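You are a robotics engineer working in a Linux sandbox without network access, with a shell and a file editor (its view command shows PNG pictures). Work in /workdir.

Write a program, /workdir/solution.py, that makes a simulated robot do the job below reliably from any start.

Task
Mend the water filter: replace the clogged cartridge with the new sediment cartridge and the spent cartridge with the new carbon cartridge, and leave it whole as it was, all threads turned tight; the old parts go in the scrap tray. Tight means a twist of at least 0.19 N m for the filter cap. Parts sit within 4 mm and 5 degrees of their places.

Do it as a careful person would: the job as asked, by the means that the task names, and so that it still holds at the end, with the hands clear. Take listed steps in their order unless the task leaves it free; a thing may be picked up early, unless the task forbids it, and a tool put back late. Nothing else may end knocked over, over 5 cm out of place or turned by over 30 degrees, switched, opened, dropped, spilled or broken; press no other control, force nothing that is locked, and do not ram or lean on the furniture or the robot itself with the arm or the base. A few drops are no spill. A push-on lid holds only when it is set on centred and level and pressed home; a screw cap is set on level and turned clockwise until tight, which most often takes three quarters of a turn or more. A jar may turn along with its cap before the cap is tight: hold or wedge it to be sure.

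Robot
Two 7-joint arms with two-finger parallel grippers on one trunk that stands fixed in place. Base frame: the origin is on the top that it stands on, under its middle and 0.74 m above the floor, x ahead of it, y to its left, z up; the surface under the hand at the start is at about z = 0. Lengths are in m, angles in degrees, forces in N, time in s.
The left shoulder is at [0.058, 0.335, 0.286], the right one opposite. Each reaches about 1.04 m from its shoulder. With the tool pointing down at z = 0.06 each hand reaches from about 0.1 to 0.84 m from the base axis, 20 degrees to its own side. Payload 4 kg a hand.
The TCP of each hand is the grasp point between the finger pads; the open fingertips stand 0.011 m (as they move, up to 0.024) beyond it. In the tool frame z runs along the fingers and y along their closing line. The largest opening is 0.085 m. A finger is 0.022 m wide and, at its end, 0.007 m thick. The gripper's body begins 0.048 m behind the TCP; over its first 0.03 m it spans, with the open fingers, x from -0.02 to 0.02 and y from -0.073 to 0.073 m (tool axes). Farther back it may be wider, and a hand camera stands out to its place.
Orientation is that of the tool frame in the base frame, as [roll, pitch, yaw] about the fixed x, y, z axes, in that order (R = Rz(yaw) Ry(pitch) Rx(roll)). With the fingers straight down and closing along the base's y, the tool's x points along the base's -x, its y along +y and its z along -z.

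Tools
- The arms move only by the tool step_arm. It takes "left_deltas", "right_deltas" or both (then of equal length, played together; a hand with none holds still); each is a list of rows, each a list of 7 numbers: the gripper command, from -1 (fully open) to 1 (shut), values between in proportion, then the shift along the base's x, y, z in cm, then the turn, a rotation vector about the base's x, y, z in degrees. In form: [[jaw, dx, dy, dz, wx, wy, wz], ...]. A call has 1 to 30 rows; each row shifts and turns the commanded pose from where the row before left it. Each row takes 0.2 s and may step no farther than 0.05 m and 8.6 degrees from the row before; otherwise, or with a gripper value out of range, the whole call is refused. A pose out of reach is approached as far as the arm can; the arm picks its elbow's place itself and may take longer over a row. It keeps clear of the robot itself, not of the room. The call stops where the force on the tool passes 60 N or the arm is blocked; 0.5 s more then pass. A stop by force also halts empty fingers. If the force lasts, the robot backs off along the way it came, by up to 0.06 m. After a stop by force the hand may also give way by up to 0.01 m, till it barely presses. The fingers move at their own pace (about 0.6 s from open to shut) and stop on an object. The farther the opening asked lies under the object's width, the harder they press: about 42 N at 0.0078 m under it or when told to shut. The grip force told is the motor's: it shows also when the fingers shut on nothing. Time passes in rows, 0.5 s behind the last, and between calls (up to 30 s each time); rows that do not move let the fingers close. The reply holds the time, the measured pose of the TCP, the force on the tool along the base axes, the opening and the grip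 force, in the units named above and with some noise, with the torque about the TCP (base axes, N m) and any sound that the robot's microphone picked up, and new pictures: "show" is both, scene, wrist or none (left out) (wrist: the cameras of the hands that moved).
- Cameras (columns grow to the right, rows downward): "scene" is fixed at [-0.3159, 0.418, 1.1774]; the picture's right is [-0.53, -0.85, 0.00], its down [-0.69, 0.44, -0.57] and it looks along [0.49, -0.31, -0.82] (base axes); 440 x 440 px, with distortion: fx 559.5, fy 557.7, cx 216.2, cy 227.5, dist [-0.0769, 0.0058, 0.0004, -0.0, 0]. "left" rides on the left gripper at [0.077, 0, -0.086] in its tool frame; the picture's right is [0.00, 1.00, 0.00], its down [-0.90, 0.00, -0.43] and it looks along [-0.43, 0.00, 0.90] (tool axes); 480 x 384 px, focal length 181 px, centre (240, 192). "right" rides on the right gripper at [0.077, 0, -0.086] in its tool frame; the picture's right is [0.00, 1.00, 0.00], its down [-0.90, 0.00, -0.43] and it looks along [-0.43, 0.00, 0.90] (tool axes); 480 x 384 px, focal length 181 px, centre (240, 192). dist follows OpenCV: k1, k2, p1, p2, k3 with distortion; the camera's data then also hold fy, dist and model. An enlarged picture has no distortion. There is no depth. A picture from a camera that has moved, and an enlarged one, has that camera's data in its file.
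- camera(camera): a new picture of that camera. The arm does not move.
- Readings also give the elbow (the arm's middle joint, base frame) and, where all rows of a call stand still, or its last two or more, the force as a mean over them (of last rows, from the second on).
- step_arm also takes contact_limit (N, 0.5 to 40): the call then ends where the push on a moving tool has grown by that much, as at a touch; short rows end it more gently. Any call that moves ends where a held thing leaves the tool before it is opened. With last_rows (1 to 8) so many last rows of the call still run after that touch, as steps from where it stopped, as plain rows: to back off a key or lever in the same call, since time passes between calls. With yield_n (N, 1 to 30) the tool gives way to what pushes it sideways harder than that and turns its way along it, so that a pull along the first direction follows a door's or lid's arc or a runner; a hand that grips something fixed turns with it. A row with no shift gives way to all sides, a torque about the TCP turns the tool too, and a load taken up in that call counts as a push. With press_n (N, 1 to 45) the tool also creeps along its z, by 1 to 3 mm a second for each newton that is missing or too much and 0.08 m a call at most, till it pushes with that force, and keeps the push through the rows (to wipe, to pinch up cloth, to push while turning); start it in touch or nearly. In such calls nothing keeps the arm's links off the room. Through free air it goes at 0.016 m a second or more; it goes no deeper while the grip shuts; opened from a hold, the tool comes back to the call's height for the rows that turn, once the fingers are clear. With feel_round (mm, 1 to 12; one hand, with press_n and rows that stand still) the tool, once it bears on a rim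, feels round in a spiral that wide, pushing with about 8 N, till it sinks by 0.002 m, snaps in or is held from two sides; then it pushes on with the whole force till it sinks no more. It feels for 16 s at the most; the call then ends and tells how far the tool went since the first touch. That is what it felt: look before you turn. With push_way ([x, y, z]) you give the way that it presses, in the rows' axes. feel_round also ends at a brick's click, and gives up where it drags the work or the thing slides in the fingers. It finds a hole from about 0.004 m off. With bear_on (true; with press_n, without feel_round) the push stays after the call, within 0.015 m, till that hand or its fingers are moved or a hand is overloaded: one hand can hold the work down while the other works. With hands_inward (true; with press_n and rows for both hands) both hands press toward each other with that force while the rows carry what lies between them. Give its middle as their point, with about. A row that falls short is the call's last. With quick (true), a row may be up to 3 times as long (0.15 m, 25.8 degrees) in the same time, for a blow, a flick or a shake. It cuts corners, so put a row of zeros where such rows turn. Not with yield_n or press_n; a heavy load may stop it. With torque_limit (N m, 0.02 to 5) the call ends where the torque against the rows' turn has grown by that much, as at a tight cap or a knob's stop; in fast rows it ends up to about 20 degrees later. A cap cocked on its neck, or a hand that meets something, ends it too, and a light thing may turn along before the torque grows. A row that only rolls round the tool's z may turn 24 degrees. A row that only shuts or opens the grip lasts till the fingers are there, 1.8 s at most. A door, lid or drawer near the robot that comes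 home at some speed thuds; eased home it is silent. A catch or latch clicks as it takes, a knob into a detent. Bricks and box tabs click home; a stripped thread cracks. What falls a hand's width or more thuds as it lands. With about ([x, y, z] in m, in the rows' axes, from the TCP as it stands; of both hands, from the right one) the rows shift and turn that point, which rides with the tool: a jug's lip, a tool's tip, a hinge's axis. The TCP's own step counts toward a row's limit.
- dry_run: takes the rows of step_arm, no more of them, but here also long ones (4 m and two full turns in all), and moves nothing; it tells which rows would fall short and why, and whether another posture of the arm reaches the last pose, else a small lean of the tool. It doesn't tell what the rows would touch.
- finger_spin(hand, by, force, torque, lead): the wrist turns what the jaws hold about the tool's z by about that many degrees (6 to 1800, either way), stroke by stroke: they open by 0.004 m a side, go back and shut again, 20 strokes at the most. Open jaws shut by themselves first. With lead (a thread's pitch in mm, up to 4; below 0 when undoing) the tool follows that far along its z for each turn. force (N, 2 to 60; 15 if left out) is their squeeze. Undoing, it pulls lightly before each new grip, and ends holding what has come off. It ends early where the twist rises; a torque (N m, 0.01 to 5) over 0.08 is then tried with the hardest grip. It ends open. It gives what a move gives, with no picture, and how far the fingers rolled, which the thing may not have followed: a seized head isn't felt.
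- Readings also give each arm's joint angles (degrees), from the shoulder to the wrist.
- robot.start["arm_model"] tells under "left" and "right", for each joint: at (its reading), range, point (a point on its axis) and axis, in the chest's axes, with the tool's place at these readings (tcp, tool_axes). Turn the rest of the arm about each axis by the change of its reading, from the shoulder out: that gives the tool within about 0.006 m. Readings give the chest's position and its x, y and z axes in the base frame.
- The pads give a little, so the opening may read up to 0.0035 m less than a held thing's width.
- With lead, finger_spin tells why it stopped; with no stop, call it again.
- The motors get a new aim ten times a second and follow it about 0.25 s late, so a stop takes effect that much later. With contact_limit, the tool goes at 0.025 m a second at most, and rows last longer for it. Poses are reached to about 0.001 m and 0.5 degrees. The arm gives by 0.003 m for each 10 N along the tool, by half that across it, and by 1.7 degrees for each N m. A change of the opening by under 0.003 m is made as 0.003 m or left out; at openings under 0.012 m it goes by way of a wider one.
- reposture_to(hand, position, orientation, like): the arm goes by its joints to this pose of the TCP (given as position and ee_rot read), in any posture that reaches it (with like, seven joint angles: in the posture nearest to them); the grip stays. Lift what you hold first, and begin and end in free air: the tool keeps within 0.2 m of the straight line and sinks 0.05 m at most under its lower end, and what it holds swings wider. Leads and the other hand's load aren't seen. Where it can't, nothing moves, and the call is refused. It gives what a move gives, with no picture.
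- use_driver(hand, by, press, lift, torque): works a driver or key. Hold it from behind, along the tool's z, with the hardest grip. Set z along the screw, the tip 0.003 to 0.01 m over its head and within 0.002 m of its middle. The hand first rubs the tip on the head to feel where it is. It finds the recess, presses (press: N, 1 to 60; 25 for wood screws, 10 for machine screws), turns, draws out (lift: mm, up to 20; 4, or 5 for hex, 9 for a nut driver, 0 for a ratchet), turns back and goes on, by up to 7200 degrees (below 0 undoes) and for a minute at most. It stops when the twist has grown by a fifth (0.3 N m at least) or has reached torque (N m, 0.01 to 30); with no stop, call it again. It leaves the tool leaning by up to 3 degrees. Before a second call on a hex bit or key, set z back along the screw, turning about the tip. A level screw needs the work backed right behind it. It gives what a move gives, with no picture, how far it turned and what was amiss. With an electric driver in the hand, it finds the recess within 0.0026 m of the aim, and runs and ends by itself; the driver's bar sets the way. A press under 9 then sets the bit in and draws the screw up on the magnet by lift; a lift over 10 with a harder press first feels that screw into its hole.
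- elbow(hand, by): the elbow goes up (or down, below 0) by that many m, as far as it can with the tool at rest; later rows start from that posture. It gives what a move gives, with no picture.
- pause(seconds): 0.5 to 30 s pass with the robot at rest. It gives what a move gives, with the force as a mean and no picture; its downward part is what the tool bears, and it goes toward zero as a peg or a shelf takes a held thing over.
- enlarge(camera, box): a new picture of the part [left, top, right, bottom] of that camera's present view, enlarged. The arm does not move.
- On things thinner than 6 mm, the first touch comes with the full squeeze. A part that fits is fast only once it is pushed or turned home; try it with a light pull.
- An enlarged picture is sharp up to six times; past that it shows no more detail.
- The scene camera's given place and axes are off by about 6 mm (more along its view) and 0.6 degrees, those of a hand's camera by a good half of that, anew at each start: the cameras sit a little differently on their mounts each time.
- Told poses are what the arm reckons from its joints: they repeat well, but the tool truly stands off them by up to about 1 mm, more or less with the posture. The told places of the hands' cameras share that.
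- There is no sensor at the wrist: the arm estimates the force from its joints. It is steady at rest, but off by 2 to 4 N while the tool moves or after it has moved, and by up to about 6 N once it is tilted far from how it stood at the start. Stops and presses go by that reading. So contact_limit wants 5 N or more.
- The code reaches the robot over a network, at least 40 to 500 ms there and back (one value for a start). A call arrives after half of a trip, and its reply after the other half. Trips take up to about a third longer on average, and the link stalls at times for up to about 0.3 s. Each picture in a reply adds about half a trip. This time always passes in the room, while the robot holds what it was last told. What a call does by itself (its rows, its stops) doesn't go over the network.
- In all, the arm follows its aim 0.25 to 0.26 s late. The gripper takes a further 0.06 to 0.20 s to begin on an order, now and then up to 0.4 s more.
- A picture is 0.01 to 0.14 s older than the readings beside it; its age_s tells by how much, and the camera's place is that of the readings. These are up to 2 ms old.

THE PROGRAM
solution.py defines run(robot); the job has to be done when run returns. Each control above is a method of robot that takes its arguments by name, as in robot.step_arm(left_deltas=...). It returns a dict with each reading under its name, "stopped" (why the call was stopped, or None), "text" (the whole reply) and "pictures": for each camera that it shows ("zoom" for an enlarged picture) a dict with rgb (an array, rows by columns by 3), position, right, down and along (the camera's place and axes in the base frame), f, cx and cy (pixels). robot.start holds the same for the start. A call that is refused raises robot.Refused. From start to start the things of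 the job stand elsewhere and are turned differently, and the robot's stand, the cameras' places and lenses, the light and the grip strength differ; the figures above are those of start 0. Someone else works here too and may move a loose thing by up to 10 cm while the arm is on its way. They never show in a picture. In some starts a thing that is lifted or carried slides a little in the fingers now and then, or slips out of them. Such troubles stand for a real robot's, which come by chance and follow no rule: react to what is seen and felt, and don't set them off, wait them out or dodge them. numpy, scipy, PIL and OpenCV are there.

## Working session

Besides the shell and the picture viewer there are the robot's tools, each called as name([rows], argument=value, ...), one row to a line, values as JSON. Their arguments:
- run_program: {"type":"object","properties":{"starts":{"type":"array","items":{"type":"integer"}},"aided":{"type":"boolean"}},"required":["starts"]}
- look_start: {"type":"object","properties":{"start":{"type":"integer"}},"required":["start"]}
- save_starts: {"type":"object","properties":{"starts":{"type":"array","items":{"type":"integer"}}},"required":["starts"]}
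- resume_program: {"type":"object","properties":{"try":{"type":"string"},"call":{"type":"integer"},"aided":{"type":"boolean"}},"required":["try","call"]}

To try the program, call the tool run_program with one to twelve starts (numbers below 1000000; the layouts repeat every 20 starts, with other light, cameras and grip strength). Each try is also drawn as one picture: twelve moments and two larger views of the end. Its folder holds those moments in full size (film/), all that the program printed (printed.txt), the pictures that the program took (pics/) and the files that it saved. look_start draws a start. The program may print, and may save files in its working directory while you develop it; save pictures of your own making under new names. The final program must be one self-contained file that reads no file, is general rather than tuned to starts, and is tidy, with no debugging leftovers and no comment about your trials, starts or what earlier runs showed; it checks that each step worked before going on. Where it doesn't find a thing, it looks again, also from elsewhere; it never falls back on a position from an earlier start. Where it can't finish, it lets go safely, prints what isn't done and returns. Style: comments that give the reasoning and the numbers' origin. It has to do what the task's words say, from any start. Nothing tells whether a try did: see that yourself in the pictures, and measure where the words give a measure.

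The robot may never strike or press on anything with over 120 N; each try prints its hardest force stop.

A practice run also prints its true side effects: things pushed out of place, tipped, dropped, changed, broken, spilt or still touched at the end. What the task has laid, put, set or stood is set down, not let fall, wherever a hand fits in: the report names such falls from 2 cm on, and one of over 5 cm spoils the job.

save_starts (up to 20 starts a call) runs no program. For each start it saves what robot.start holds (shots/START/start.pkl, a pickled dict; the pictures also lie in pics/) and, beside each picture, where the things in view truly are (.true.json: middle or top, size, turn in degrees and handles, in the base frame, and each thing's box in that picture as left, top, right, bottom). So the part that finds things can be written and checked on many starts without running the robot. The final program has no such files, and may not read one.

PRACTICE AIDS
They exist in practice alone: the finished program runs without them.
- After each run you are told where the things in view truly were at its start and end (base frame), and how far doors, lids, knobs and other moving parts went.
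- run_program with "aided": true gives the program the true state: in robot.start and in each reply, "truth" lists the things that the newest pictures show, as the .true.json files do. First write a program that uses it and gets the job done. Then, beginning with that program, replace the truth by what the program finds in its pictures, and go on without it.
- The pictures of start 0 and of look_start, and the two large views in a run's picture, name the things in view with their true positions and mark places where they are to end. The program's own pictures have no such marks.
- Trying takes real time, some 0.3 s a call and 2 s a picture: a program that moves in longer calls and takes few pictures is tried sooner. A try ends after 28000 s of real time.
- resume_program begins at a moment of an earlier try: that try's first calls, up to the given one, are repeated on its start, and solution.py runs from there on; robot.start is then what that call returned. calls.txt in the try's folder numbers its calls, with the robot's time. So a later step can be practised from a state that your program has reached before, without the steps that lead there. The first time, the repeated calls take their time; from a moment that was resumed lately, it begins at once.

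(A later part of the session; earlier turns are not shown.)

```bash
cd /workdir && sed -n 1,75p solution.py && sed -n 150,450p solution.py
```

```text
"""Mends the water filter in the order of its leaflet: caps off, old cartridges out, new ones in, caps on.

The parts are all cylinders of known size. Each is found by its colours in a wide picture of a hand camera and then
measured by its edges in an enlarged one. Every step starts from where its part is seen to be, so a step that goes
wrong (a thing moved, slid or slipped) is simply taken again. Lengths are in m, angles in degrees, forces in N.
"""
from collections import namedtuple
from contextlib import suppress
from copy import copy
from functools import cached_property, partial
from itertools import compress, product

import cv2
import numpy as np
from scipy.optimize import least_squares
from scipy.spatial.transform import Rotation

UP = np.array([0.0, 0.0, 1.0])

# Sizes of the product, measured in pictures. Heights are over the table.
CAP_RADIUS, CAP_LENGTH, CAP_BEVEL, CAP_BORE = 0.029, 0.046, 0.003, 0.0257
CARTRIDGE_RADIUS, CARTRIDGE_LENGTH, CARTRIDGE_BEVEL = 0.0195, 0.125, 0.0013
HOLE_RADIUS, END_PIECE = 0.0059, 0.008      # a cartridge's hole, and the length of its coloured ends
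BEVEL_STEEPNESS = 4 / 3                     # a bevel's height over its width
PLATE_HALF, PLATE_TOP, PLATE_AHEAD = np.array([0.064, 0.114]), 0.034, 0.010
HOUSINGS = np.array([[0, 0.058, 0], [0, -0.058, 0]])    # from their common middle
BORE_RADIUS, NECK_TOP = 0.0222, 0.135
COLLAR_RADIUS, COLLAR_TOP, COLLAR_HALF = 0.029, 0.123, 0.002
SEATED = 0.1005                             # middle of a cartridge on its seat
SEATED_TOP = SEATED + CARTRIDGE_LENGTH / 2
PITCH, THREAD_TURNS = 0.003, 3
CAP_HOME = COLLAR_TOP + CAP_LENGTH / 2      # middle of a cap that is screwed down
CAP_SET_ON = CAP_HOME + PITCH * THREAD_TURNS
TRAY_HALF, TRAY_RIM, TRAY_FLOOR = np.array([0.095, 0.100]), 0.035, 0.004
LEAFLET_HALF, LEAFLET_TOP, LEAFLET_SLOPE = np.array([0.097, 0.210]), 0.265, 1.6

# Colours as (red over green, blue over green, lightness), in logarithms and relative to the table's wood in the
# same picture: that takes out the light and the camera's cast.
COLOURS = {'wood': (0, 0, 0), 'white': (-0.19, 0.33, 0.15), 'grey': (-0.08, 0.27, -0.7), 'black': (-0.13, 0.29, -1.3),
           'blue': (-0.48, 0.72, -0.25), 'red': (0.76, 0.28, -0.35), 'green': (-1.0, -0.07, -0.3),
           'brown': (0.25, -0.17, -0.6), 'olive': (-0.36, 0.14, 0.0), 'coal': (-0.23, 0.4, -0.9)}


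# ---------------------------------------------------------------------------------------------------------- geometry

def unit(vector):
    return vector / np.maximum(np.linalg.norm(vector, axis=-1, keepdims=True), 1e-9)


def dot(a, b):
    return np.sum(a * b, -1, keepdims=True)


def turn(vector):
    """The rotation matrix of a rotation vector."""
    return Rotation.from_rotvec(vector, degrees=True).as_matrix()


def swing(start, end):
    """The shortest rotation vector that turns one unit vector into another."""
    axis = np.cross(start, end)
    return unit(axis) * np.degrees(np.arctan2(np.linalg.norm(axis), start @ end))


def bearing(vector):
    return np.degrees(np.arctan2(vector[1], vector[0]))


def wrapped(angle):
    return (angle + 180) % 360 - 180


def at_height(point, z):
    return np.array([point[0], point[1], z])

    above = spheres[:, None, 2] - columns[:, 4]
    return np.hypot(np.maximum(beside, 0), np.maximum(above, 0)).min(1) - spheres[:, 3]


# ---------------------------------------------------------------------------------------------------------- pictures

class View:
    """One picture of a hand camera, with the place that it was taken from."""

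    def __init__(self, picture, mount, opening):
        self.picture = picture
        self.rgb = cv2.GaussianBlur(picture['rgb'].astype(np.float32), (0, 0), 0.8)
        self.middle = np.array([picture['cx'], picture['cy']]) - 0.5     # pixels are counted by their middles
        self.told_axes = np.array([picture[key] for key in ('right', 'down', 'along')]).T
        # `mount` is the camera's own shift and turn from the place that is told.
        self.eye = picture['position'] + self.told_axes @ mount[:3]
        self.axes = self.told_axes @ turn(mount[3:])
        rows, columns = np.indices(self.rgb.shape[:2])
        right, down = (columns - self.middle[0]) / picture['f'], (rows - self.middle[1]) / picture['f']
        # The fingertips are 0.125 m off and show from a slope of 0.18 down, the palm from 0.71; 8 mm for the mount.
        self.past_hand = (down < 0.1) | (down < 0.64) & (np.abs(right) < (opening / 2 - 0.008) / 0.125)
        self.clear = self.past_hand.astype(np.uint8)

    def project(self, points):
        local = (points - self.eye) @ self.axes
        return local[..., :2] / np.maximum(local[..., 2:], 0.01) * self.picture['f'] + self.middle

    def pixel_size(self, points):
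        return max((points.reshape(-1, 3).mean(0) - self.eye) @ self.axes[:, 2], 0.01) / self.picture['f']

    def cover(self, columns, margin):
        """From now on, what these columns (x, y, radius, foot, top) hide counts as out of sight."""
        self.clear = self.past_hand.astype(np.uint8)
        columns = np.minimum(columns, [np.inf] * 4 + [self.eye[2] - 0.03])     # nothing higher is in the picture
        spokes = ring(np.zeros(3), UP, 1, 16)[0] * (columns[:, None, 2:3] + margin)
        rims = np.hstack([columns[:, None, [0, 1, end]] + spokes for end in (3, 4)])
        for rim in np.round(self.project(rims)).astype(np.int32):
            cv2.fillConvexPoly(self.clear, cv2.convexHull(rim), 0)

    def sample(self, image, pixels):
        """The image's values at these pixels, and 1 where they are in sight."""
        height, width = self.clear.shape
        columns, rows = np.moveaxis(np.round(pixels).astype(int), -1, 0)
        inside = (columns >= 0) & (columns < width) & (rows >= 0) & (rows < height)
        index = np.clip(rows, 0, height - 1), np.clip(columns, 0, width - 1)
        return image[index], self.clear[index] * inside

    @cached_property
    def tints(self):
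        """Every pixel's colour in the terms of COLOURS."""
        red, green, blue = np.moveaxis(self.rgb + 1, -1, 0)
        # Wide limits round the hue of the wood, which fills much of any wide picture.
        woody = (red > 1.15 * green) & (red < 1.65 * green) & (red > 1.5 * blue) & (red < 4 * blue) & (red > 50)
        wood = np.median(self.rgb[woody] if woody.any() else self.rgb.reshape(-1, 3), axis=0)
        red, green, blue = np.moveaxis(np.log((self.rgb + 8) / (wood + 8)), -1, 0)   # 8 calms the grain in the dark
        return np.stack([red - green, blue - green, (red + green + blue) / 3], -1)

    @cached_property
    def labels(self):
        """Every pixel's nearest colour. Shadows change the lightness, so it counts less than the hue."""
        misses = (self.tints[..., None, :] - np.array(list(COLOURS.values()))) * [1, 1, 0.3]
        return np.sum(misses ** 2, -1).argmin(-1)

    def share(self, colours, points):
        """For each set of points: the share of those in sight that has one of the colours, and the share in sight."""
        labels, seen = self.sample(self.labels, self.project(points))
        hits = np.array([name in colours for name in COLOURS])[labels] * seen
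        return hits.sum(-1) / np.maximum(seen.sum(-1), 1), seen.mean(-1)

    def contrast(self, inner, outer):
        """Likewise the share of pairs of points that differ in colour. The wood's grain makes up to 0.12."""
        (inner, seen), (outer, also_seen) = (self.sample(self.tints, self.project(it)) for it in (inner, outer))
        seen = seen & also_seen
        hits = (np.linalg.norm((outer - inner) * [1, 1, 0.6], axis=-1) > 0.15) * seen
        return hits.sum(-1) / np.maximum(seen.sum(-1), 1), seen.mean(-1)

    def normals(self, points, tangents):
        return unit(self.project(points + 1e-4 * tangents) - self.project(points))[..., ::-1] * [1, -1]

    def sharpest(self, points, tangents):
        """Which of these outlines have the clearest change across them, judged over three widths."""
        pixels, normals, best = self.project(points), self.normals(points, tangents), set()
        for width in (0.0005, 0.0012, 0.0025):
            step = normals * max(1.5, width / self.pixel_size(points))
            inner, inner_seen = self.sample(self.rgb, pixels - step)
            outer, outer_seen = self.sample(self.rgb, pixels + step)
            change = np.linalg.norm(outer - inner, axis=-1) / (np.linalg.norm(outer + inner, axis=-1) / 2 + 20)
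            # Strong edges count no more than fair ones, and a hidden point as a faint one.
            best.add(np.where(inner_seen & outer_seen, np.tanh(change / 0.12), 0.25).mean(-1).argmax())
        return best

    def edges(self, points, tangents, reach):
        """The sharpest edge within reach of each point: its pixel, its normal and a weight (0 if hidden or faint)."""
        pixels, normals = self.project(points), self.normals(points, tangents)
        steps = span(max(2.0, reach / self.pixel_size(points)) + 1.5, 0.5)
        line = (pixels[:, None] + steps[:, None] * normals[:, None]).astype(np.float32)
        profile = cv2.remap(self.rgb, line[..., 0], line[..., 1], cv2.INTER_LINEAR, borderMode=cv2.BORDER_REPLICATE)
        slope = np.linalg.norm(profile[:, 4:] - profile[:, :-4], axis=-1)
        peak = slope[:, 1:-1].argmax(1) + 1
        before, best, after = (slope[np.arange(len(peak)), peak + shift] for shift in (-1, 0, 1))
        between = np.clip((before - after) / 2 / np.minimum(before - 2 * best + after, -1e-6), -1, 1)
        found = pixels + (steps[peak + 2] + between * (steps[1] - steps[0]))[:, None] * normals
        # The grain alone makes slopes of up to about 3 grey levels.
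        return found, normals, np.clip((best - 3) / 8, 0, 1) * self.sample(self.rgb, pixels)[1]

    def fit(self, outline, centres, axes, shift, tilt=0.0):
        """Lays outline(eye, centre, axis) on the picture's edges. It starts from the first of the given poses and
        from the likeliest ones, and may be off them by about `shift` (along x, y and z) and `tilt`.

        Returns the share of the outline in sight that has an edge right under it, the centre and the axis."""
        centres, axes = np.broadcast_arrays(centres, axes)
        spread = np.array([*shift, tilt, tilt, tilt])
        size = self.pixel_size(centres)
        noise = max(0.0002 / size, 0.6)     # in pixels: the sizes are known to 0.2 mm, an edge to 0.6 pixels
        # Points that crowd within 1.5 mm, as on a side that is seen end-on, would outweigh the others.
        pixels = self.project(outline(self.eye, centres[0], axes[0])[0])
        along = np.cumsum(np.linalg.norm(np.diff(pixels, axis=0, prepend=0), axis=1)) * size
        kept = np.unique(along // 0.0015, return_index=True)[1]

        def curve(centre, axis):
            return [values[..., kept, :] for values in outline(self.eye, centre, axis)]

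        def settle(start):
            def pose(numbers):
                return centres[start] + (numbers * spread)[:3], turn((numbers * spread)[3:]) @ axes[start]

            def misses(numbers):
                return dot(self.project(curve(*pose(numbers))[0]) - found, normals)[:, 0] / noise

            numbers = np.zeros(6)
            for reach in (0.002, 0.0012, 0.0007, 0.0004):
                found, normals, weights = self.edges(*curve(*pose(numbers)), reach)
                # An edge far off the outline belongs to something else; arcsinh lets it count less.
                numbers = least_squares(lambda x: np.append(weights * np.arcsinh(misses(x)), x), numbers, max_nfev=8).x
            points, tangents = curve(*pose(numbers))
            found, normals, weights = self.edges(points, tangents, max(0.0012, 4 * size))
            seen = max(self.sample(self.rgb, self.project(points))[1].sum(), len(points) / 3)
            return np.sum((np.abs(misses(numbers)) < 2.5) & (weights > 0.2)) / seen, *pose(numbers)

        starts = {0} | self.sharpest(*curve(centres[:, None], axes[:, None]))
        return max(map(settle, sorted(starts)), key=lambda result: result[0])


# ------------------------------------------------------------------------------------------------------------ things

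class Part:
    """A cap or a cartridge. Its axis points to its top, which is a cap's closed end."""

    def __init__(self, name, colours, waist=0.0, is_old=False):
        self.name, self.colours, self.is_old = name, colours, is_old
        self.waist = waist      # by how much its pleats or ribs are slimmer than its ends
        self.is_cap = name.endswith('cap')
        self.radius = CAP_RADIUS if self.is_cap else CARTRIDGE_RADIUS
        self.half = (CAP_LENGTH if self.is_cap else CARTRIDGE_LENGTH) / 2
        self.centre, self.axis = None, UP
        self.housing = None     # the number of the housing that it is in or on
        self.lost = True        # then its place is only where it was last
        self.measured = False   # whether its edges have been seen in its place, and not just its colours

    @property
    def upright(self):
        return self.axis[2] > 0.7

    @property
    def lying(self):
        return abs(self.axis[2]) < 0.7

    def doubt(self):
        """If it is loose, it may rest otherwise than it was thought to, and needs a new look."""
        self.measured = self.housing is not None

    def axis_in(self, axes):
        """Its axis in the frame of a hand that holds it. A cartridge's ends are alike; the nearer is its top."""
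        axis = unit(self.axis @ axes * [1, 0, 1])
        return axis if self.is_cap or axis[2] < 0 else -axis

    def nearby(self, reach, step, rise=0.0):
        """Its own pose and poses round it, as (centres, axes)."""
        steps = offsets(span(reach, step), span(reach, step), span(rise, 0.004) if rise > 0.002 else [0],
                        span(12, 3) if self.lying else [0])
        return self.centre + steps[:, :3], turn(steps[:, 3:] * UP) @ self.axis

    def surround(self, margin):
        """Points round it; of a cartridge in a housing only round the end that stands out."""
        ends = (self.half, -self.half if self.is_cap or self.housing is None else self.half - END_PIECE)
        return np.vstack([ring(self.centre + end * self.axis, self.axis, self.radius + margin, 12)[0] for end in ends])

    def outline(self, eye, centre, axis):
        """Points and tangents along the edges that it shows at about its present pose."""
        curves = []
        if self.is_cap or self.housing is None:
            bevels = (CAP_BEVEL, 0) if self.is_cap else (CARTRIDGE_BEVEL, CARTRIDGE_BEVEL)
            curves.append(silhouette(eye, centre, axis, self.radius, self.half, 21, bevels, self.waist))
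        # An end that faces the eye by a slope of 0.1 or more shows a ring within it and a band round it.
        height = self.axis @ (eye - self.centre)
        if abs(height) - self.half > 0.1 * np.linalg.norm(eye - self.centre):
            if not self.is_cap:
                inner, band, bevel = HOLE_RADIUS, END_PIECE, CARTRIDGE_BEVEL
            elif height > 0:
                inner, band, bevel = CAP_RADIUS - CAP_BEVEL, BEVEL_STEEPNESS * CAP_BEVEL, CAP_BEVEL
            else:
                inner, band, bevel = CAP_BORE, 0, 0
            axis = np.sign(height) * axis
            middle = centre + (self.half - band / 2) * axis
            curves += [ring(centre + self.half * axis, axis, inner, 32),
                       silhouette(eye, middle, axis, self.radius, band / 2, 15, (bevel, 0))]
        return joined(curves)

    def fit(self, view, reach, rise=0.0003):
        """Its pose by its edges, as (quality, centre, axis). Its height is known to about `rise`."""
        return view.fit(self.outline, *self.nearby(reach, 0.002, rise), (0.002, 0.002, rise), 2 if self.lying else 0)

    def settle(self, centre, axis):
        """Takes over a measured pose. What it rests on gives its height and its tilt better than a picture does."""
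        self.centre, self.lost, self.measured = at_height(centre, self.centre[2]), False, True
        self.axis = unit(at_height(axis, 0)) if self.lying else np.sign(axis[2]) * UP

    def open_upward(self, view):
        """A cap's closed end is lighter in its middle than at its rim; its open end is far darker there."""
        top = self.centre + self.half * UP
        middle, rim = (np.median(view.sample(view.rgb, view.project(ring(top, UP, radius, 24)[0]))[0][:, 2])
                       for radius in (CAP_RADIUS / 2, (CAP_RADIUS + CAP_BORE) / 2))
        return middle < 0.75 * rim

    def likeness(self, view, centres, axes, margin=0.005):
        """How well each pose has the part's colours within its outline and a change of colour across it: up to 1,
        and nan where too little of it is in sight."""
        def outline(wider, longer):
            return silhouette(view.eye, centres[..., None, :], axes[..., None, :],
                              self.radius + wider, self.half + longer, 9)[0]
        inside = outline(-margin, -margin - END_PIECE * ('brown' in self.colours))      # those ends look like wood
        core = outline(-self.radius / 2, -self.half / 2)
        coloured, seen = view.share(self.colours, np.concatenate([core, inside], -2))
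        edged, seen_across = view.contrast(inside, outline(margin, margin))
        return np.where((seen > 0.55) & (seen_across > 0.4), coloured * edged, np.nan)

    def search(self, view, centres, axes):
        """The best of these poses by its colours, improved nearby: (likeness, centre, axis)."""
        centres, axes = np.broadcast_arrays(centres, axes)
        spine = centres[:, None] + self.half * np.array([[0.6], [0], [-0.6]]) * axes[:, None]
        likely = view.share(self.colours, spine)[0] > 0.5
        if not likely.any():
            return 0, centres[0], axes[0]
        centres, axes = centres[likely], axes[likely]
        best = np.nan_to_num(self.likeness(view, centres, axes, 0.006)).argmax()
        steps = grid(span(0.008, 0.002), span(0.008, 0.002), [0] if axes[best, 2] > 0.99 else span(9, 3))
        centres, axes = centres[best] + steps * [1, 1, 0], turn(steps * UP) @ axes[best]
        best = np.nan_to_num(self.likeness(view, centres, axes, 0.002)).argmax()
        return np.nan_to_num(self.likeness(view, centres[best], axes[best])), centres[best], axes[best]

    def columns(self):
        """The room that it takes, slice by slice."""
        count = 3 if self.is_cap else 7
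        rise = self.half / count * abs(self.axis[2]) + self.radius * np.linalg.norm(self.axis[:2])
        middles = self.centre + np.outer(np.linspace(-1, 1, count) * self.half * (1 - 1 / count), self.axis)
        return np.array([[x, y, self.radius, z - rise, z + rise] for x, y, z in middles])


def mouth_outline(eye, foot, axis):
    """The clearest edges at the top of an open housing."""
    return joined([ring(foot + NECK_TOP * axis, axis, BORE_RADIUS, 48),
                   silhouette(eye, foot + (COLLAR_TOP - COLLAR_HALF) * axis, axis, COLLAR_RADIUS, COLLAR_HALF, 17)])


class Fixture:
    """The filter, the tray or the leaflet: something that stands on the table at a pose (x, y, yaw).

    `shape` is the room that it takes, as columns. `inside` are points that show its colours, `outside` points
    beside it that do not. `turns` are the yaws at which it is looked for at first."""

    def __init__(self, name, colours, shape, inside, outside, turns):
        self.name, self.colours, self.shape, self.turns = name, colours, shape, turns
        self.inside, self.outside = inside, outside
        self.pose, self.lost = None, True

    def placed(self, points, poses=None):
        """Its own points in the base frame, for its present pose or for each of the given ones."""
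        poses = self.pose if poses is None else poses
        return points @ np.swapaxes(turn(poses * UP), -1, -2) + (poses * [1, 1, 0])[..., None, :]

    def within(self, points, half, ahead=0.0):
        """Whether points lie over a rectangle whose middle is `ahead` of its origin."""
        if self.lost:
            return np.zeros(points.shape[:-1], bool)
        own = (points - at_height(self.pose, 0)) @ turn(self.pose * UP)
        return np.all(np.abs(own[..., :2] - [ahead, 0]) < half, -1)

    def likeness(self, view, poses):
        inside, seen = view.share(self.colours, self.placed(self.inside, poses))
        outside, seen_outside = view.share(self.colours, self.placed(self.outside, poses))
        # From under 30 degrees of elevation the table's gloss looks white, and outlines are too flat to judge.
        steep = view.eye[2] > 0.58 * apart(poses, view.eye)
        return np.where(steep & (seen > 0.6) & (seen_outside > 0.6), inside - outside, np.nan)

    def search(self, view, poses):
        """The best of these poses by its colours, improved nearby: (likeness, pose)."""
        likely = view.share(self.colours, self.placed(self.inside[::5], poses))[0] > 0.5
        if not likely.any():
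            return 0, poses[0]
        pose = poses[likely][np.nan_to_num(self.likeness(view, poses[likely])).argmax()]
        poses = pose + grid(span(0.024, 0.003), span(0.024, 0.003), span(8, 2))
```

```bash
cd /workdir && sed -n 734,830p solution.py && echo ...... && sed -n 1095,1160p solution.py && echo ...... && sed -n 1429,1665p solution.py
```

```text
                            for share in np.linspace(0, 1, count + 1)], **options)

    def open_to(self, opening):
        """0 is the full squeeze."""
        self.asked_opening = min(opening, WIDE_OPEN)
        self.follow([self.aim, self.aim])

    def command(self, name, **arguments):
        """One of the controls that move the arm by themselves."""
        reply = getattr(self.robot, name)(hand=self.side, **arguments)
        self.note(reply)
        self.aim = self.pose
        return reply

    # Looking

    def view(self):
        return View(self.robot.camera(camera=self.side)['pictures'][self.side], self.mount, self.opening)

    def enlarge(self, wide, points):
        """An enlarged picture round these points of the present wide one."""
        pixels = wide.project(points)
        low, high = pixels.min(0), pixels.max(0)
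        # The box has the picture's shape, 5 to 4; it gains nothing under a sixth of its size.
        half = np.array([5, 4]) * int(np.clip(np.ceil(np.max((high - low) / 2 / [5, 4])), 8, 48))
        middle = np.clip(np.round((low + high) / 2), half, [480, 384] - half).astype(int)
        reply = self.robot.enlarge(camera=self.side, box=[*(middle - half).tolist(), *(middle + half).tolist()])
        return View(reply['pictures']['zoom'], self.mount, self.opening)


# ------------------------------------------------------------------------------------------------------------- bench

# The robot's fixed parts as columns. The mast leans backward from its foot.
MAST = np.array([[0, 0, 0.06, 0, 0.11], [-0.09, 0, 0.115, 0, 1]])
ROBOT = np.vstack([MAST, grid([0.06], [0.33, -0.33], [0.06], [0], [0.35])])
GOOD_FIT = 0.62     # a part that is there has edges under 0.7 of its outline or more
FAINT_FIT = 0.48    # what is clear or white against the plate has them under 0.6; a wrong place under up to 0.38
MOVED = 0.13        # somebody may move a thing by 0.1 m; the rest is for the error of its last place


def table(step):
    """Points all over the table, as far as the arms reach."""
    return grid(np.arange(0, 0.8, step), span(0.7, step), [0])


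def disc(centre, radius):
    return np.vstack([ring(centre, UP, share * radius, 12)[0] for share in (0.3, 0.65, 1)])


class Bench:
    """What stands where, as the pictures have shown it."""

    def __init__(self):
        # The leaflet comes first: until it is known, a corner of it looks like the filter's plate.
        self.leaflet, self.filter, self.tray = self.fixtures = [make_leaflet(), make_filter(), make_tray()]
        self.caps = [Part('first cap', ('blue',)), Part('second cap', ('blue',))]
        self.old = [Part('clogged cartridge', ('brown',), 0.0005, is_old=True),
                    Part('spent cartridge', ('grey', 'white', 'olive'), 0.0005, is_old=True)]
        self.new = [Part('sediment cartridge', ('white',), 0.0002),
                    Part('carbon cartridge', ('black', 'coal', 'green'), 0.0006)]
        self.parts = self.caps + self.old + self.new
        # The caps and old cartridges are found with the filter. Which old one is which shows once it is open.
        for housing, (cap, old) in enumerate(zip(self.caps, self.old)):
            for part, height in ((cap, CAP_HOME), (old, SEATED)):
                part.housing, part.centre, part.lost, part.measured = housing, height * UP, False, True
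        self.cells = table(0.02)
        self.bare = np.zeros(len(self.cells), bool)     # the cells where wood was seen last
        self.table = np.zeros((2, 2))       # its least and its greatest x and y, as far as it has been seen

    def housing(self, number):
        return self.filter.placed(HOUSINGS)[number]

    def move_filter(self, pose):
        self.filter.pose, self.filter.lost = pose, False
        for part in self.parts:
            if part.housing is not None:
                part.centre = at_height(self.housing(part.housing), part.centre[2])

    def fix_housing(self, number, place):
        """One housing has been measured; the filter then points from there to where the other was."""
        housings = self.filter.placed(HOUSINGS)
        housings[number] = at_height(place, 0)
        yaw = bearing(housings[0] - housings[1]) - 90
        self.move_filter(at_height(housings[number] - turn(yaw * UP) @ HOUSINGS[number], yaw))

    def housings_under(self, part):
        """The free housings that a part may have dropped into or onto. The hand goes on by up to 8 cm after a slip."""
        taken = [other.housing for other in self.parts if other.is_cap == part.is_cap]
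        return [number for number in (0, 1) if number not in taken and apart(part.centre, self.housing(number)) < 0.08]

    def loose_beside(self, part):
        """The other loose parts within a hand's width of it, the nearest first."""
        loose = [it for it in self.parts if it is not part and it.housing is None and not it.lost]
        return sorted((it for it in loose if apart(it.centre, part.centre) < 0.13),
                      key=lambda it: apart(it.centre, part.centre))

    def in_tray(self, points):
......
    def choose(self, ways, part=None, loaded=False, least=-0.002):
        """The first of these ways that leaves the hand 2 cm of room, or else the one with the most, or None. The least
        room is under zero since the spheres and columns are a little larger than the things. The arm has to reach
        the way from above. One that has ended in trouble before is the last resort."""
        columns = np.vstack([self.bench.columns(part), ROBOT])
        best, most = None, least
        for way in ways:
            arm, pose, opening = way
            if not (arm.reaches(pose) and arm.reaches(level_with(pose, max(pose.position[2], carrying_height(part))))):
                continue
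            hand = arm.spheres(pose, opening) if loaded else hand_spheres(pose, opening)
            # The housing that the hand works at is no obstacle, nor is the plate round it.
            worked_at = (apart(columns, pose.position) < 0.045) & (pose.position[2] > NECK_TOP)
            room = min(gaps(hand, columns[~worked_at]).min(), self.bench.room_at_sides(hand))
            if any(arm is old.arm and apart(pose.position, old.pose.position) < 0.01
                   and np.allclose(pose.axes, old.pose.axes, atol=0.1) for old in self.troubled):
                room = min(room, 0)
            if room > most:
                best, most = way, room
            if room > 0.02:
                break
        self.chosen = [best] if best else []
        return best

    def effort(self, arm, place):
        """In degrees of the wrist's turn: one for each centimetre of reach, and 20 for changing arms."""
        return 100 * apart(place, arm.shoulder) + 20 * arm.parked

    # Looking

    def look(self, arm, skipped=None):
        view = arm.view()
        self.bench.update(view, [skipped, *(other.held for other in self.arms)])
        return view

    def look_round(self, things, near=None):
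        """From one viewpoint after another, till these things are seen. Each search begins with another turn of
        the camera, so that a wrong find is not made twice."""
        places = VIEWPOINTS if near is None else sorted([near[:2], *VIEWPOINTS], key=partial(apart, near))
        self.searches += 1
        for yaw, place in product(np.roll([70, -70, 0], self.searches), places):
            if not any(thing.lost for thing in things):
                return
            arms = sorted(self.arms, key=lambda arm: self.effort(arm, place))
            way = self.choose(Way(arm, Pose(at_height(place, LOOKOUT), tool_axes(yaw)), WIDE_OPEN) for arm in arms)
            if way:
                self.travel(way.arm, way.pose)
                self.look(way.arm)

    def locate(self, thing, last):
        if thing.lost:
            self.look_round([thing], last)
        if thing.lost:
            raise Trouble(f'the {thing.name} is not to be seen')

    def find(self, part):
        """Makes sure that it is known where the part is and how it rests."""
        bench = self.bench
        self.locate(bench.filter, bench.filter.pose)
        last = part.centre
        for number in bench.housings_under(part) if part.lost and last is not None else []:
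            part.centre = at_height(bench.housing(number), CAP_SET_ON if part.is_cap else SEATED)
            part.axis, part.housing, part.lost = UP, number, False
            with suppress(Trouble):
                self.hover(part)
                return
......
    def seat(self, part, number):
        """Puts a cartridge into a housing or a cap onto it."""
        arm = self.fetch(part, [self.bench.housing(number)])
        # How high its middle is to be, what it passes first, and how much higher it may stop: a cartridge that
        # has slid down in the fingers meets its seat early, but a cap 3 mm too high is on the neck's rim.
        height, first, slack = (CAP_SET_ON, SEATED_TOP, 0.003) if part.is_cap else (SEATED, NECK_TOP, 0.015)
        for _ in range(4):
            centre = self.carry(arm, [at_height(self.bench.housing(number), height)])
            wide = self.look(arm)
            if apart(self.bench.housing(number), centre) > 0.01:
                continue
            self.check_grip(arm, wide)
            self.sight_mouth(arm, number, wide)
            centre = at_height(self.bench.housing(number), height)
            # A cap that has slid in the fingers may have caught the thread all the same, and would lift the filter.
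            if self.lower(arm, centre, first + part.half - height + 0.02, slack) or part.is_cap and arm.tug():
                self.release(arm, height, number)
                return
            self.troubled += self.chosen
        raise Trouble(f'the {part.name} does not go into its place')

    # Threads

    def reach_to_turn(self, cap, angle):
        """Brings open fingers round a cap, with the wrist ready to turn by this angle. Returns the arm."""
        arms = sorted(self.arms, key=lambda arm: self.effort(arm, cap.centre))
        return self.reach_for(cap, [Way(arm, grasp_pose(cap, tool_axes(arm.heading(cap.centre) - angle / 2)), WIDE_OPEN)
                                    for arm in arms])

    @staticmethod
    def turn_back(arm, cap, angle):
        arm.open_to(just_clear(cap))
        if arm.roll(angle, grasp_pose(cap, arm.aim.axes).position[2] - arm.aim.position[2]):
            raise Trouble(f'the hand cannot turn round the {cap.name}')

    def unscrew(self, cap):
        """Ends with the cap in a hand, which follows the thread's rise so as not to lift the filter."""
        arm = self.reach_to_turn(cap, STROKE)
        housing, rise = cap.housing, PITCH * STROKE / 360
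        for _ in range(8):
            self.squeeze(arm, cap)
            if arm.roll(STROKE, rise):
                raise Trouble(f'the {cap.name} does not turn')
            cap.centre = cap.centre + rise * UP
            if cap.centre[2] > CAP_SET_ON:
                arm.hold(cap)
                if not arm.feel(0.004, limit=7, step=0.002):    # a light pull, half the filter's weight
                    arm.move(raised(arm.aim, 0.045), step=0.01)
                    return arm
                arm.held, cap.housing, cap.centre = None, housing, at_height(cap.centre, CAP_SET_ON)
            self.turn_back(arm, cap, -STROKE)
        raise Trouble(f'the {cap.name} does not come off')

    def screw_down(self, cap):
        """Long strokes under a light press bring it to 100 degrees short of home, short ones from there to tight."""
        arm = self.reach_to_turn(cap, -STROKE)
        left = (cap.centre[2] - CAP_HOME) / PITCH * 360 - 100
        while left > 0:
            angle = min(left, STROKE)
            self.squeeze(arm, cap)
            # The wrist's estimate wanders by 0.25 N m in a fast turn, so the limit is well over that.
            stopped = arm.roll(-angle, press_n=5, torque_limit=0.7)
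            cap.centre, left = cap.centre - PITCH * angle / 360 * UP, 0 if stopped else left - angle
            if left:
                self.turn_back(arm, cap, angle)
        spins = (arm.command('finger_spin', by=300, force=15, torque=TIGHT, lead=1000 * PITCH) for _ in range(4))
        tight = any('rose to the torque' in (reply['stopped'] or '') for reply in spins)
        arm.open_to(WIDE_OPEN)
        arm.move(raised(arm.aim, 0.06))
        # A cap that is cocked on its thread gets tight too, but up to 9 mm too high.
        cap.centre = at_height(cap.centre, CAP_HOME)
        height = self.sight(arm, cap, rise=0.008)
        cap.centre = at_height(cap.centre, np.clip(height, CAP_HOME, CAP_SET_ON))
        if not tight or height > CAP_HOME + 0.004:
            self.take_off(cap)
            raise Trouble(f'the {cap.name} did not get both tight and home')

    # The steps. Each goes on from whatever state it finds.

    def survey(self):
        bench = self.bench
        for arm in self.arms:
            bench.update(View(self.robot.start['pictures'][arm.side], arm.mount, arm.opening))
        self.look_round(bench.fixtures + bench.new)
        for thing in [bench.filter, bench.tray] + bench.new:
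            self.locate(thing, None)

    def calibrate(self, arm):
        """The camera's told place is off by more than the parts' play. Seen from three sides and two heights, a
        closed cap has to stay in one place, and that gives the camera's true one."""
        bench = self.bench
        self.locate(bench.filter, bench.filter.pose)
        cap = min(bench.caps, key=lambda cap: (not serves(arm, [cap.centre]), apart(cap.centre, arm.shoulder)))
        arm.mount, sightings = np.zeros(6), []
        for turned, height in ((100, 0.33), (-20, 0.21), (-140, 0.21)):
            self.travel(arm, Pose(at_height(cap.centre, height), tool_axes(arm.heading(cap.centre) + turned)))
            wide = self.look(arm)
            wide.cover(ROBOT, 0)
            bench.fix_housing(cap.housing, cap.search(wide, *cap.nearby(0.03, 0.004))[1])
            zoom = arm.enlarge(wide, cap.surround(0.015))
            quality, centre, _ = zoom.fit(cap.outline, *cap.nearby(0.008, 0.001, 0.012), (0.004, 0.004, 0.006))
            if quality < GOOD_FIT:
                bench.filter.lost = True
                raise Trouble(f'the {cap.name} is not where it was')
            sightings.append((zoom, centre))
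        arm.mount, place = camera_mount(sightings)
        bench.fix_housing(cap.housing, place)

    def take_off(self, cap):
        self.find(cap)
        if cap.housing is not None:
            self.set_aside(self.unscrew(cap))

    def tell_apart(self):
        """The clogged cartridge is brown and the spent one olive: the redder top is the clogged one's."""
        redness = []
        for part in self.bench.old:
            self.find(part)
            view = self.hover(part, self.grasps(part, self.bench.tray_places())).arm.view()
            top = ring(at_height(part.centre, SEATED_TOP), UP, (HOLE_RADIUS + CARTRIDGE_RADIUS) / 2, 24)[0]
            redness.append(np.median(view.sample(view.tints, view.project(top))[0][:, 0]))
        if abs(redness[0] - redness[1]) < 0.1:      # they differ by about 0.26
            raise Trouble('the old cartridges look alike')
        if redness[0] < redness[1]:
            clogged, spent = self.bench.old
            clogged.housing, spent.housing, clogged.centre, spent.centre = 1, 0, spent.centre, clogged.centre
            self.homes.reverse()

    def scrap(self, part):
        bench = self.bench
        self.locate(bench.tray, bench.tray.pose)
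        self.find(part)
        if part.housing is not None or not bench.in_tray(part.centre):
            arm = self.fetch(part, bench.tray_places())
            try:
                self.set_down(arm, bench.tray_places, 'red')
            except Trouble:
                bench.tray.lost = True      # it may have been moved
                raise

    def put_in(self, part):
        number = self.homes[self.bench.new.index(part)]
        self.find(part)
        if part.housing != number:
            self.seat(part, number)

    def put_on(self, cap):
        self.find(cap)
        if cap.centre[2] > CAP_SET_ON - 0.001:      # it has dropped onto a housing, maybe askew
            self.take_off(cap)
        if cap.housing is None:
            self.seat(cap, self.bench.caps.index(cap))
        self.screw_down(cap)

    def inspect(self):
        """The old cartridges are the only loose things left, and so the only ones that may have gone astray."""
        for part in self.bench.old:
            part.measured = False
            self.scrap(part)

    def clear_away(self):
        for arm in self.arms:
            self.park(arm)

    def steps(self):
        bench = self.bench
        return [('find the things', self.survey),
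                *((f'calibrate the {arm.side} camera', partial(self.calibrate, arm)) for arm in self.arms[::-1]),
                *((f'measure the {part.name}', partial(self.find, part)) for part in bench.new),
                *((f'take off the {cap.name}', partial(self.take_off, cap)) for cap in bench.caps),
                ('tell the old cartridges apart', self.tell_apart),
                *((f'scrap the {part.name}', partial(self.scrap, part)) for part in bench.old),
                *((f'put in the {part.name}', partial(self.put_in, part)) for part in bench.new),
                *((f'screw on the {cap.name}', partial(self.put_on, cap)) for cap in bench.caps),
                ('check the scrap tray', self.inspect),
                ('take the hands away', self.clear_away)]

    def back_off(self):
        """After trouble: ends with both hands empty, open and over the things."""
        for arm in self.arms:
            if arm.held:
                self.set_aside(arm)
            elif not arm.parked:
                self.withdraw(arm)

    def let_go(self):
        """Where there is no better place for a held part, it is put on whatever is under it."""
        for arm in self.arms:
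            if arm.held:
                arm.feel(FINGER_REACH - arm.aim.position[2], step=0.005)
                arm.held = None
        self.back_off()

    def attempt(self, name, step, tries=10):
        for count in range(tries):
            try:
                if count:
                    self.back_off()
                step()
                return True
            except (Trouble, self.robot.Refused) as trouble:
                print(f'Trying to {name}: {trouble}.')
                self.troubled += self.chosen
        return False


def camera_mount(sightings):
    """The camera's shift and turn, and the cap's place, that best explain where views without them saw a closed cap."""
    def misses(numbers):
        # The mount is off by about 4 mm and 0.4 degrees. A fit is good to 0.4 mm across its view and 1.5 mm along it.
        result = [numbers[:6] / np.repeat([0.004, 0.4], 3)]
        for view, centre in sightings:
            seen = (centre - view.eye) @ view.axes
            told = (at_height(numbers[6:], CAP_HOME) - view.eye) @ view.axes
            miss = (told - numbers[:3]) @ turn(numbers[3:6]) - seen
            along = dot(miss, unit(seen))
            result += [(miss - along * unit(seen)) / 0.0004, along / 0.0015]
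        return np.concatenate(result)

    best = least_squares(misses, np.append(np.zeros(6), sightings[-1][1][:2]), x_scale='jac')
    if best.cost > 15:      # half the sum of squares; it is about 4 if nothing has moved
        raise Trouble('the filter has moved between the pictures')
    return best.x[:6], best.x[6:]


def run(robot):
    job = Job(robot)
    steps = job.steps()
    for done, (name, step) in enumerate(steps):
        if not job.attempt(name, step):
            if not job.attempt('put down what is held', job.back_off, 2):
                with suppress(Trouble, robot.Refused):
                    job.let_go()
            job.attempt('take the hands away', job.clear_away, 2)
            print('Not done: ' + ', '.join(name for name, _ in steps[done:]) + '.')
            return
    print('The filter is mended.')
```

```bash
cd /workdir && sed -n 236,300p runs/036_start109/calls.txt | tr '\n' ';'; python3 -c "
from PIL import Image, ImageDraw
import glob,os
names=['275_left','280_left','281_zoom','288_left','292_left','293_zoom','297_left','298_zoom','314_left','319_left','320_zoom','324_left']
W=400;H=320
o=Image.new('RGB',(W*4,H*3))
for i,n in enumerate(names):
    m=Image.open('runs/036_start109/pics/%s.png'%n).convert('RGB'); m.thumbnail((W,H)); ImageDraw.Draw(m).text((4,4),n,fill='yellow'); o.paste(m,((i%4)*W,(i//4)*H))
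o.save('dev/m109.png')
"
```

```text
236 402.0 s step_arm;237 402.1 s camera;238 402.4 s enlarge;239 405.3 s step_arm;240 406.5 s step_arm;241 406.6 s camera;242 406.8 s enlarge;243 407.8 s step_arm;244 409.3 s step_arm;245 411.6 s step_arm;246 413.8 s step_arm;247 414.6 s step_arm;248 416.0 s step_arm;249 416.1 s camera;250 416.3 s enlarge;251 419.7 s step_arm;252 420.9 s step_arm;253 421.0 s camera;254 421.2 s enlarge;255 422.3 s step_arm;256 423.9 s step_arm;257 426.8 s step_arm;258 426.9 s camera;259 427.1 s enlarge;260 429.1 s step_arm;261 431.7 s step_arm;262 434.1 s step_arm;263 435.1 s step_arm;264 435.2 s camera;265 435.4 s enlarge;266 436.5 s enlarge;267 438.1 s step_arm;268 439.1 s step_arm;269 443.4 s step_arm;270 445.1 s step_arm;271 446.4 s step_arm;272 447.4 s step_arm;273 448.6 s step_arm;274 448.7 s camera;275 448.9 s enlarge;276 453.7 s step_arm;277 454.7 s step_arm;278 454.8 s camera;279 455.0 s enlarge;280 456.1 s step_arm;281 457.1 s step_arm;282 460.1 s step_arm;283 460.2 s camera;284 460.4 s enlarge;285 462.4 s step_arm;286 470.3 s step_arm;287 471.7 s step_arm;288 475.7 s step_arm;289 477.4 s step_arm;290 485.3 s step_arm;291 486.9 s step_arm;292 491.7 s step_arm;293 493.4 s step_arm;294 501.3 s step_arm;295 502.7 s step_arm;296 507.5 s step_arm;297 509.2 s step_arm;298 513.2 s step_arm;299 528.7 s finger_spin;300 529.9 s step_arm;
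```

View /workdir/dev/m109.png

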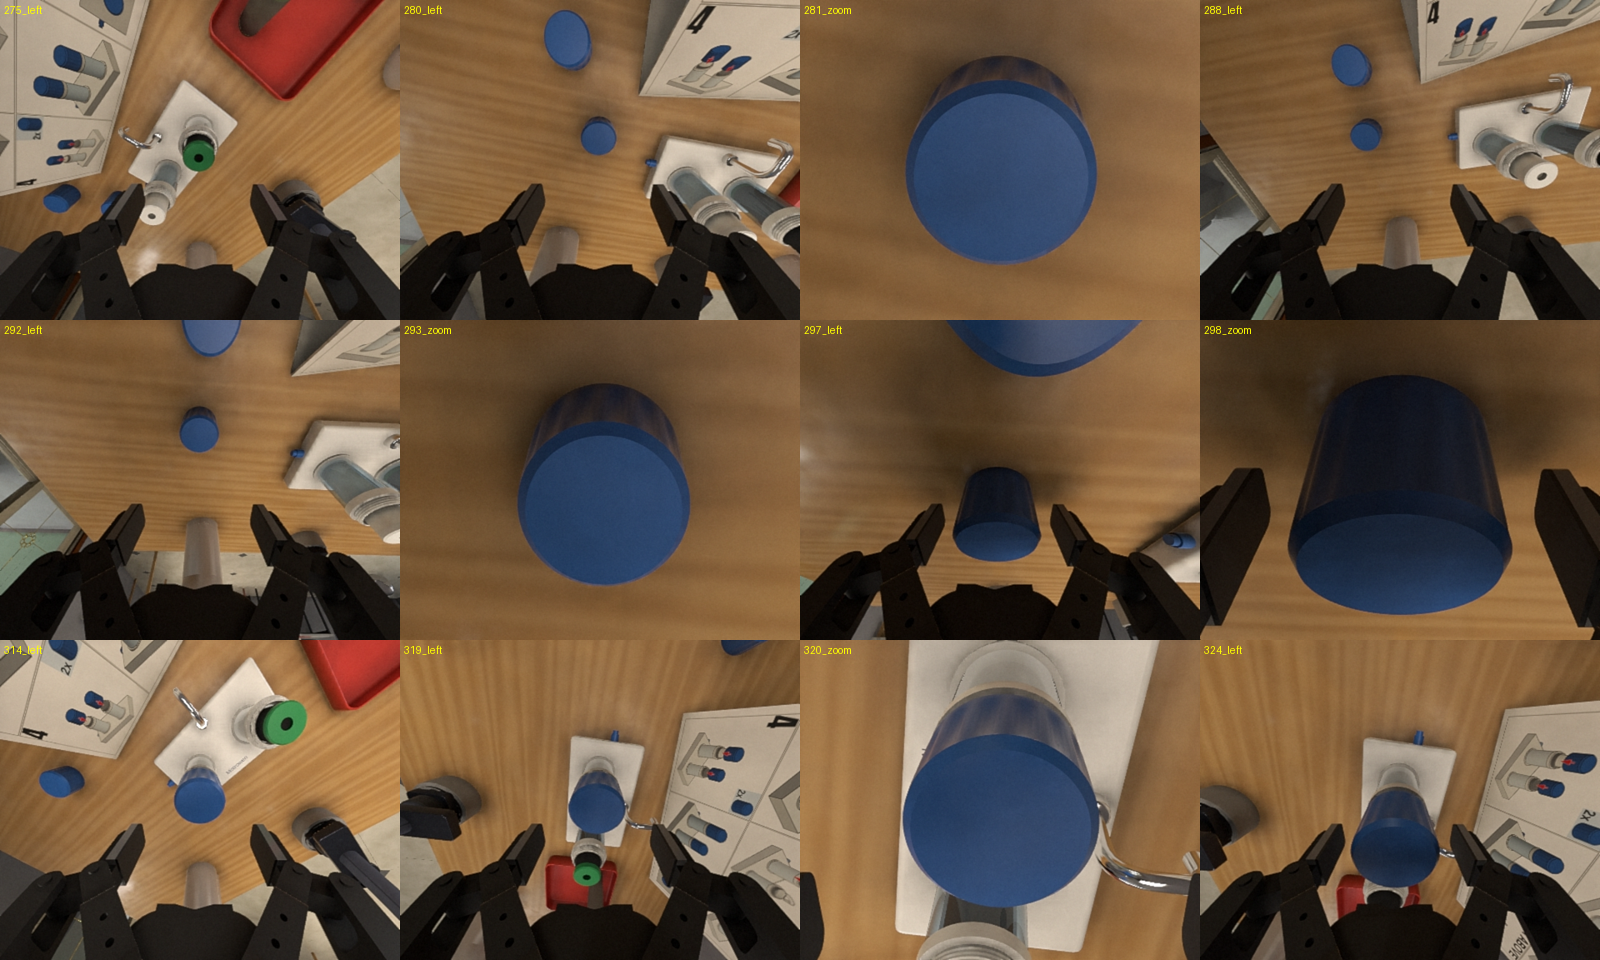

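```bash
cd /workdir && cat > solution.py <<'EOF'
def run(robot):
    s = robot.start
    print({k: s[k] for k in s if k.startswith('left_') or k == 'stopped'})
    r = robot.camera(camera='left')
    r = robot.camera(camera='scene')
    r = robot.pause(seconds=1)
    print(r['left_wrist_force'], r['left_position'])
EOF
```

```text
(no output)
```

resume_program(try="036_start109", call=245, aided=true)

```text
start 109: the program ran to its end; ended at 413 s after 3 calls; force stops 0; side effects: filter cap a is still touched; picture: runs/043_start109/film.png
truly, at the start (base frame, m): sediment cartridge middle [0.251, 0.253, 0.063], turned 156.0 degrees; carbon cartridge middle [0.118, 0.112, 0.063], turned -140.0 degrees; filter cap middle [0.305, 0.108, 0.146], turned -90.0 degrees; filter cap middle [0.305, -0.008, 0.146], turned -90.0 degrees; clogged cartridge middle [0.305, 0.108, 0.101], turned -90.0 degrees; spent cartridge middle [0.305, -0.008, 0.101], turned -90.0 degrees; scrap tray top [0.295, -0.24, 0.004], turned -90.0 degrees; leaflet middle [0.56, 0.031, 0.133], turned -82.0 degrees; water filter middle [0.333, 0.059, 0.068], turned -90.0 degrees; scrap tray middle [0.295, -0.24, 0.018], turned -90.0 degrees
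truly, at the end (base frame, m): sediment cartridge middle [0.305, 0.108, 0.101], turned 137.0 degrees; carbon cartridge middle [0.304, -0.008, 0.101], turned -119.0 degrees; filter cap middle [0.363, 0.348, 0.023], turned -131.0 degrees; filter cap middle [0.482, 0.34, 0.023], turned -126.0 degrees; clogged cartridge middle [0.342, -0.279, 0.067], turned -139.0 degrees; spent cartridge middle [0.337, -0.198, 0.067], turned -116.0 degrees; scrap tray top [0.295, -0.24, 0.004], turned -90.0 degrees; water filter middle [0.334, 0.059, 0.068], turned -90.0 degrees; leaflet middle [0.56, 0.031, 0.133], turned -82.0 degrees
{'stopped': "stopped in row 8 (left hand): the force on the tool changed by as much as was asked; the commanded pose now lies on the row's line, as far along as the tool got", 'left_position': [0.3616, 0.2803, 0.0564], 'left_ee_rot': [-179.9, 0.0, 9.8], 'left_wrist_force': [-0.8, 0.3, 1.7], 'left_ft_torque': [-0.14, -0.13, 0.01], 'left_opening': 0.0852, 'left_grasp_force': 0.4, 'left_joint angles': [-5.5, 29.2, -19.4, 131.1, 24.7, 23.1, -44.3], 'left_elbow': [0.2619, 0.355, 0.654]}
[-0.7, 0.8, 1.3] [0.3618, 0.2803, 0.0564]
```

```bash
cd /workdir && cp dev/final_036.py solution.py; ls runs | tail -2; ls runs/043_start109/pics
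```

```text
042_start108
043_start109
286_left.json
286_left.png
287_scene.json
287_scene.png
```

```bash
cd /workdir && cmp solution.py dev/final_036.py && echo "solution.py is the final build" && cat build.sh && cat dev/sub.py && ls dev src
```

```text
solution.py is the final build
#!/bin/bash
# ./build.sh        -> final solution.py ;  ./build.sh dev -> with recorder and trace
cd /workdir
cat src/a_vision.py src/b_arm.py src/c_bench.py src/d_job.py > core.py
if [ "$1" = dev ]; then cat core.py dev/rec.py dev/trace.py > solution.py; else cp core.py solution.py; fi
python -m py_compile solution.py && wc -l core.py
def sub(p,*pairs):
    s=open(p).read()
    for a,b in pairs:
        assert s.count(a)==1,(p,s.count(a),a)
        s=s.replace(a,b)
    open(p,'w').write(s)
dev:
build_inj.sh
core_021.py
core_030.py
data.py
e1.py
e2.py
e3.py
e4.py
e5.py
e6.py
final_036.py
inj_run.py
inject.py
lay.py
lay2.py
lay3.py
lib0.py
lib1.py
m1.py
m108.png
m108b.png
m108c.png
m108d.png
m109.png
m2.py
m3.py
m4.py
mc.py
mc2.py
mc3.py
mc4.py
mont.py
mounts.pkl
mounts2.pkl
o1.py
o2.py
o3.py
o4.py
o5.py
o6.py
o7.py
o8.py
o9.py
p1.py
p2.py
prof.py
q1.py
q2.py
q3.py
q4.py
qs.py
rec.py
rolls.sh
src_v1
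sub.py
survey.py
t1.py
t2.py
t3.py
tr.sh
trace.py
tv1.py
tv2.py
tv3.py
tv4.py
tv5.py
tv6.py
tv7.py
v0.py

src:
a_vision.py
b_arm.py
c_bench.py
d_job.py
```

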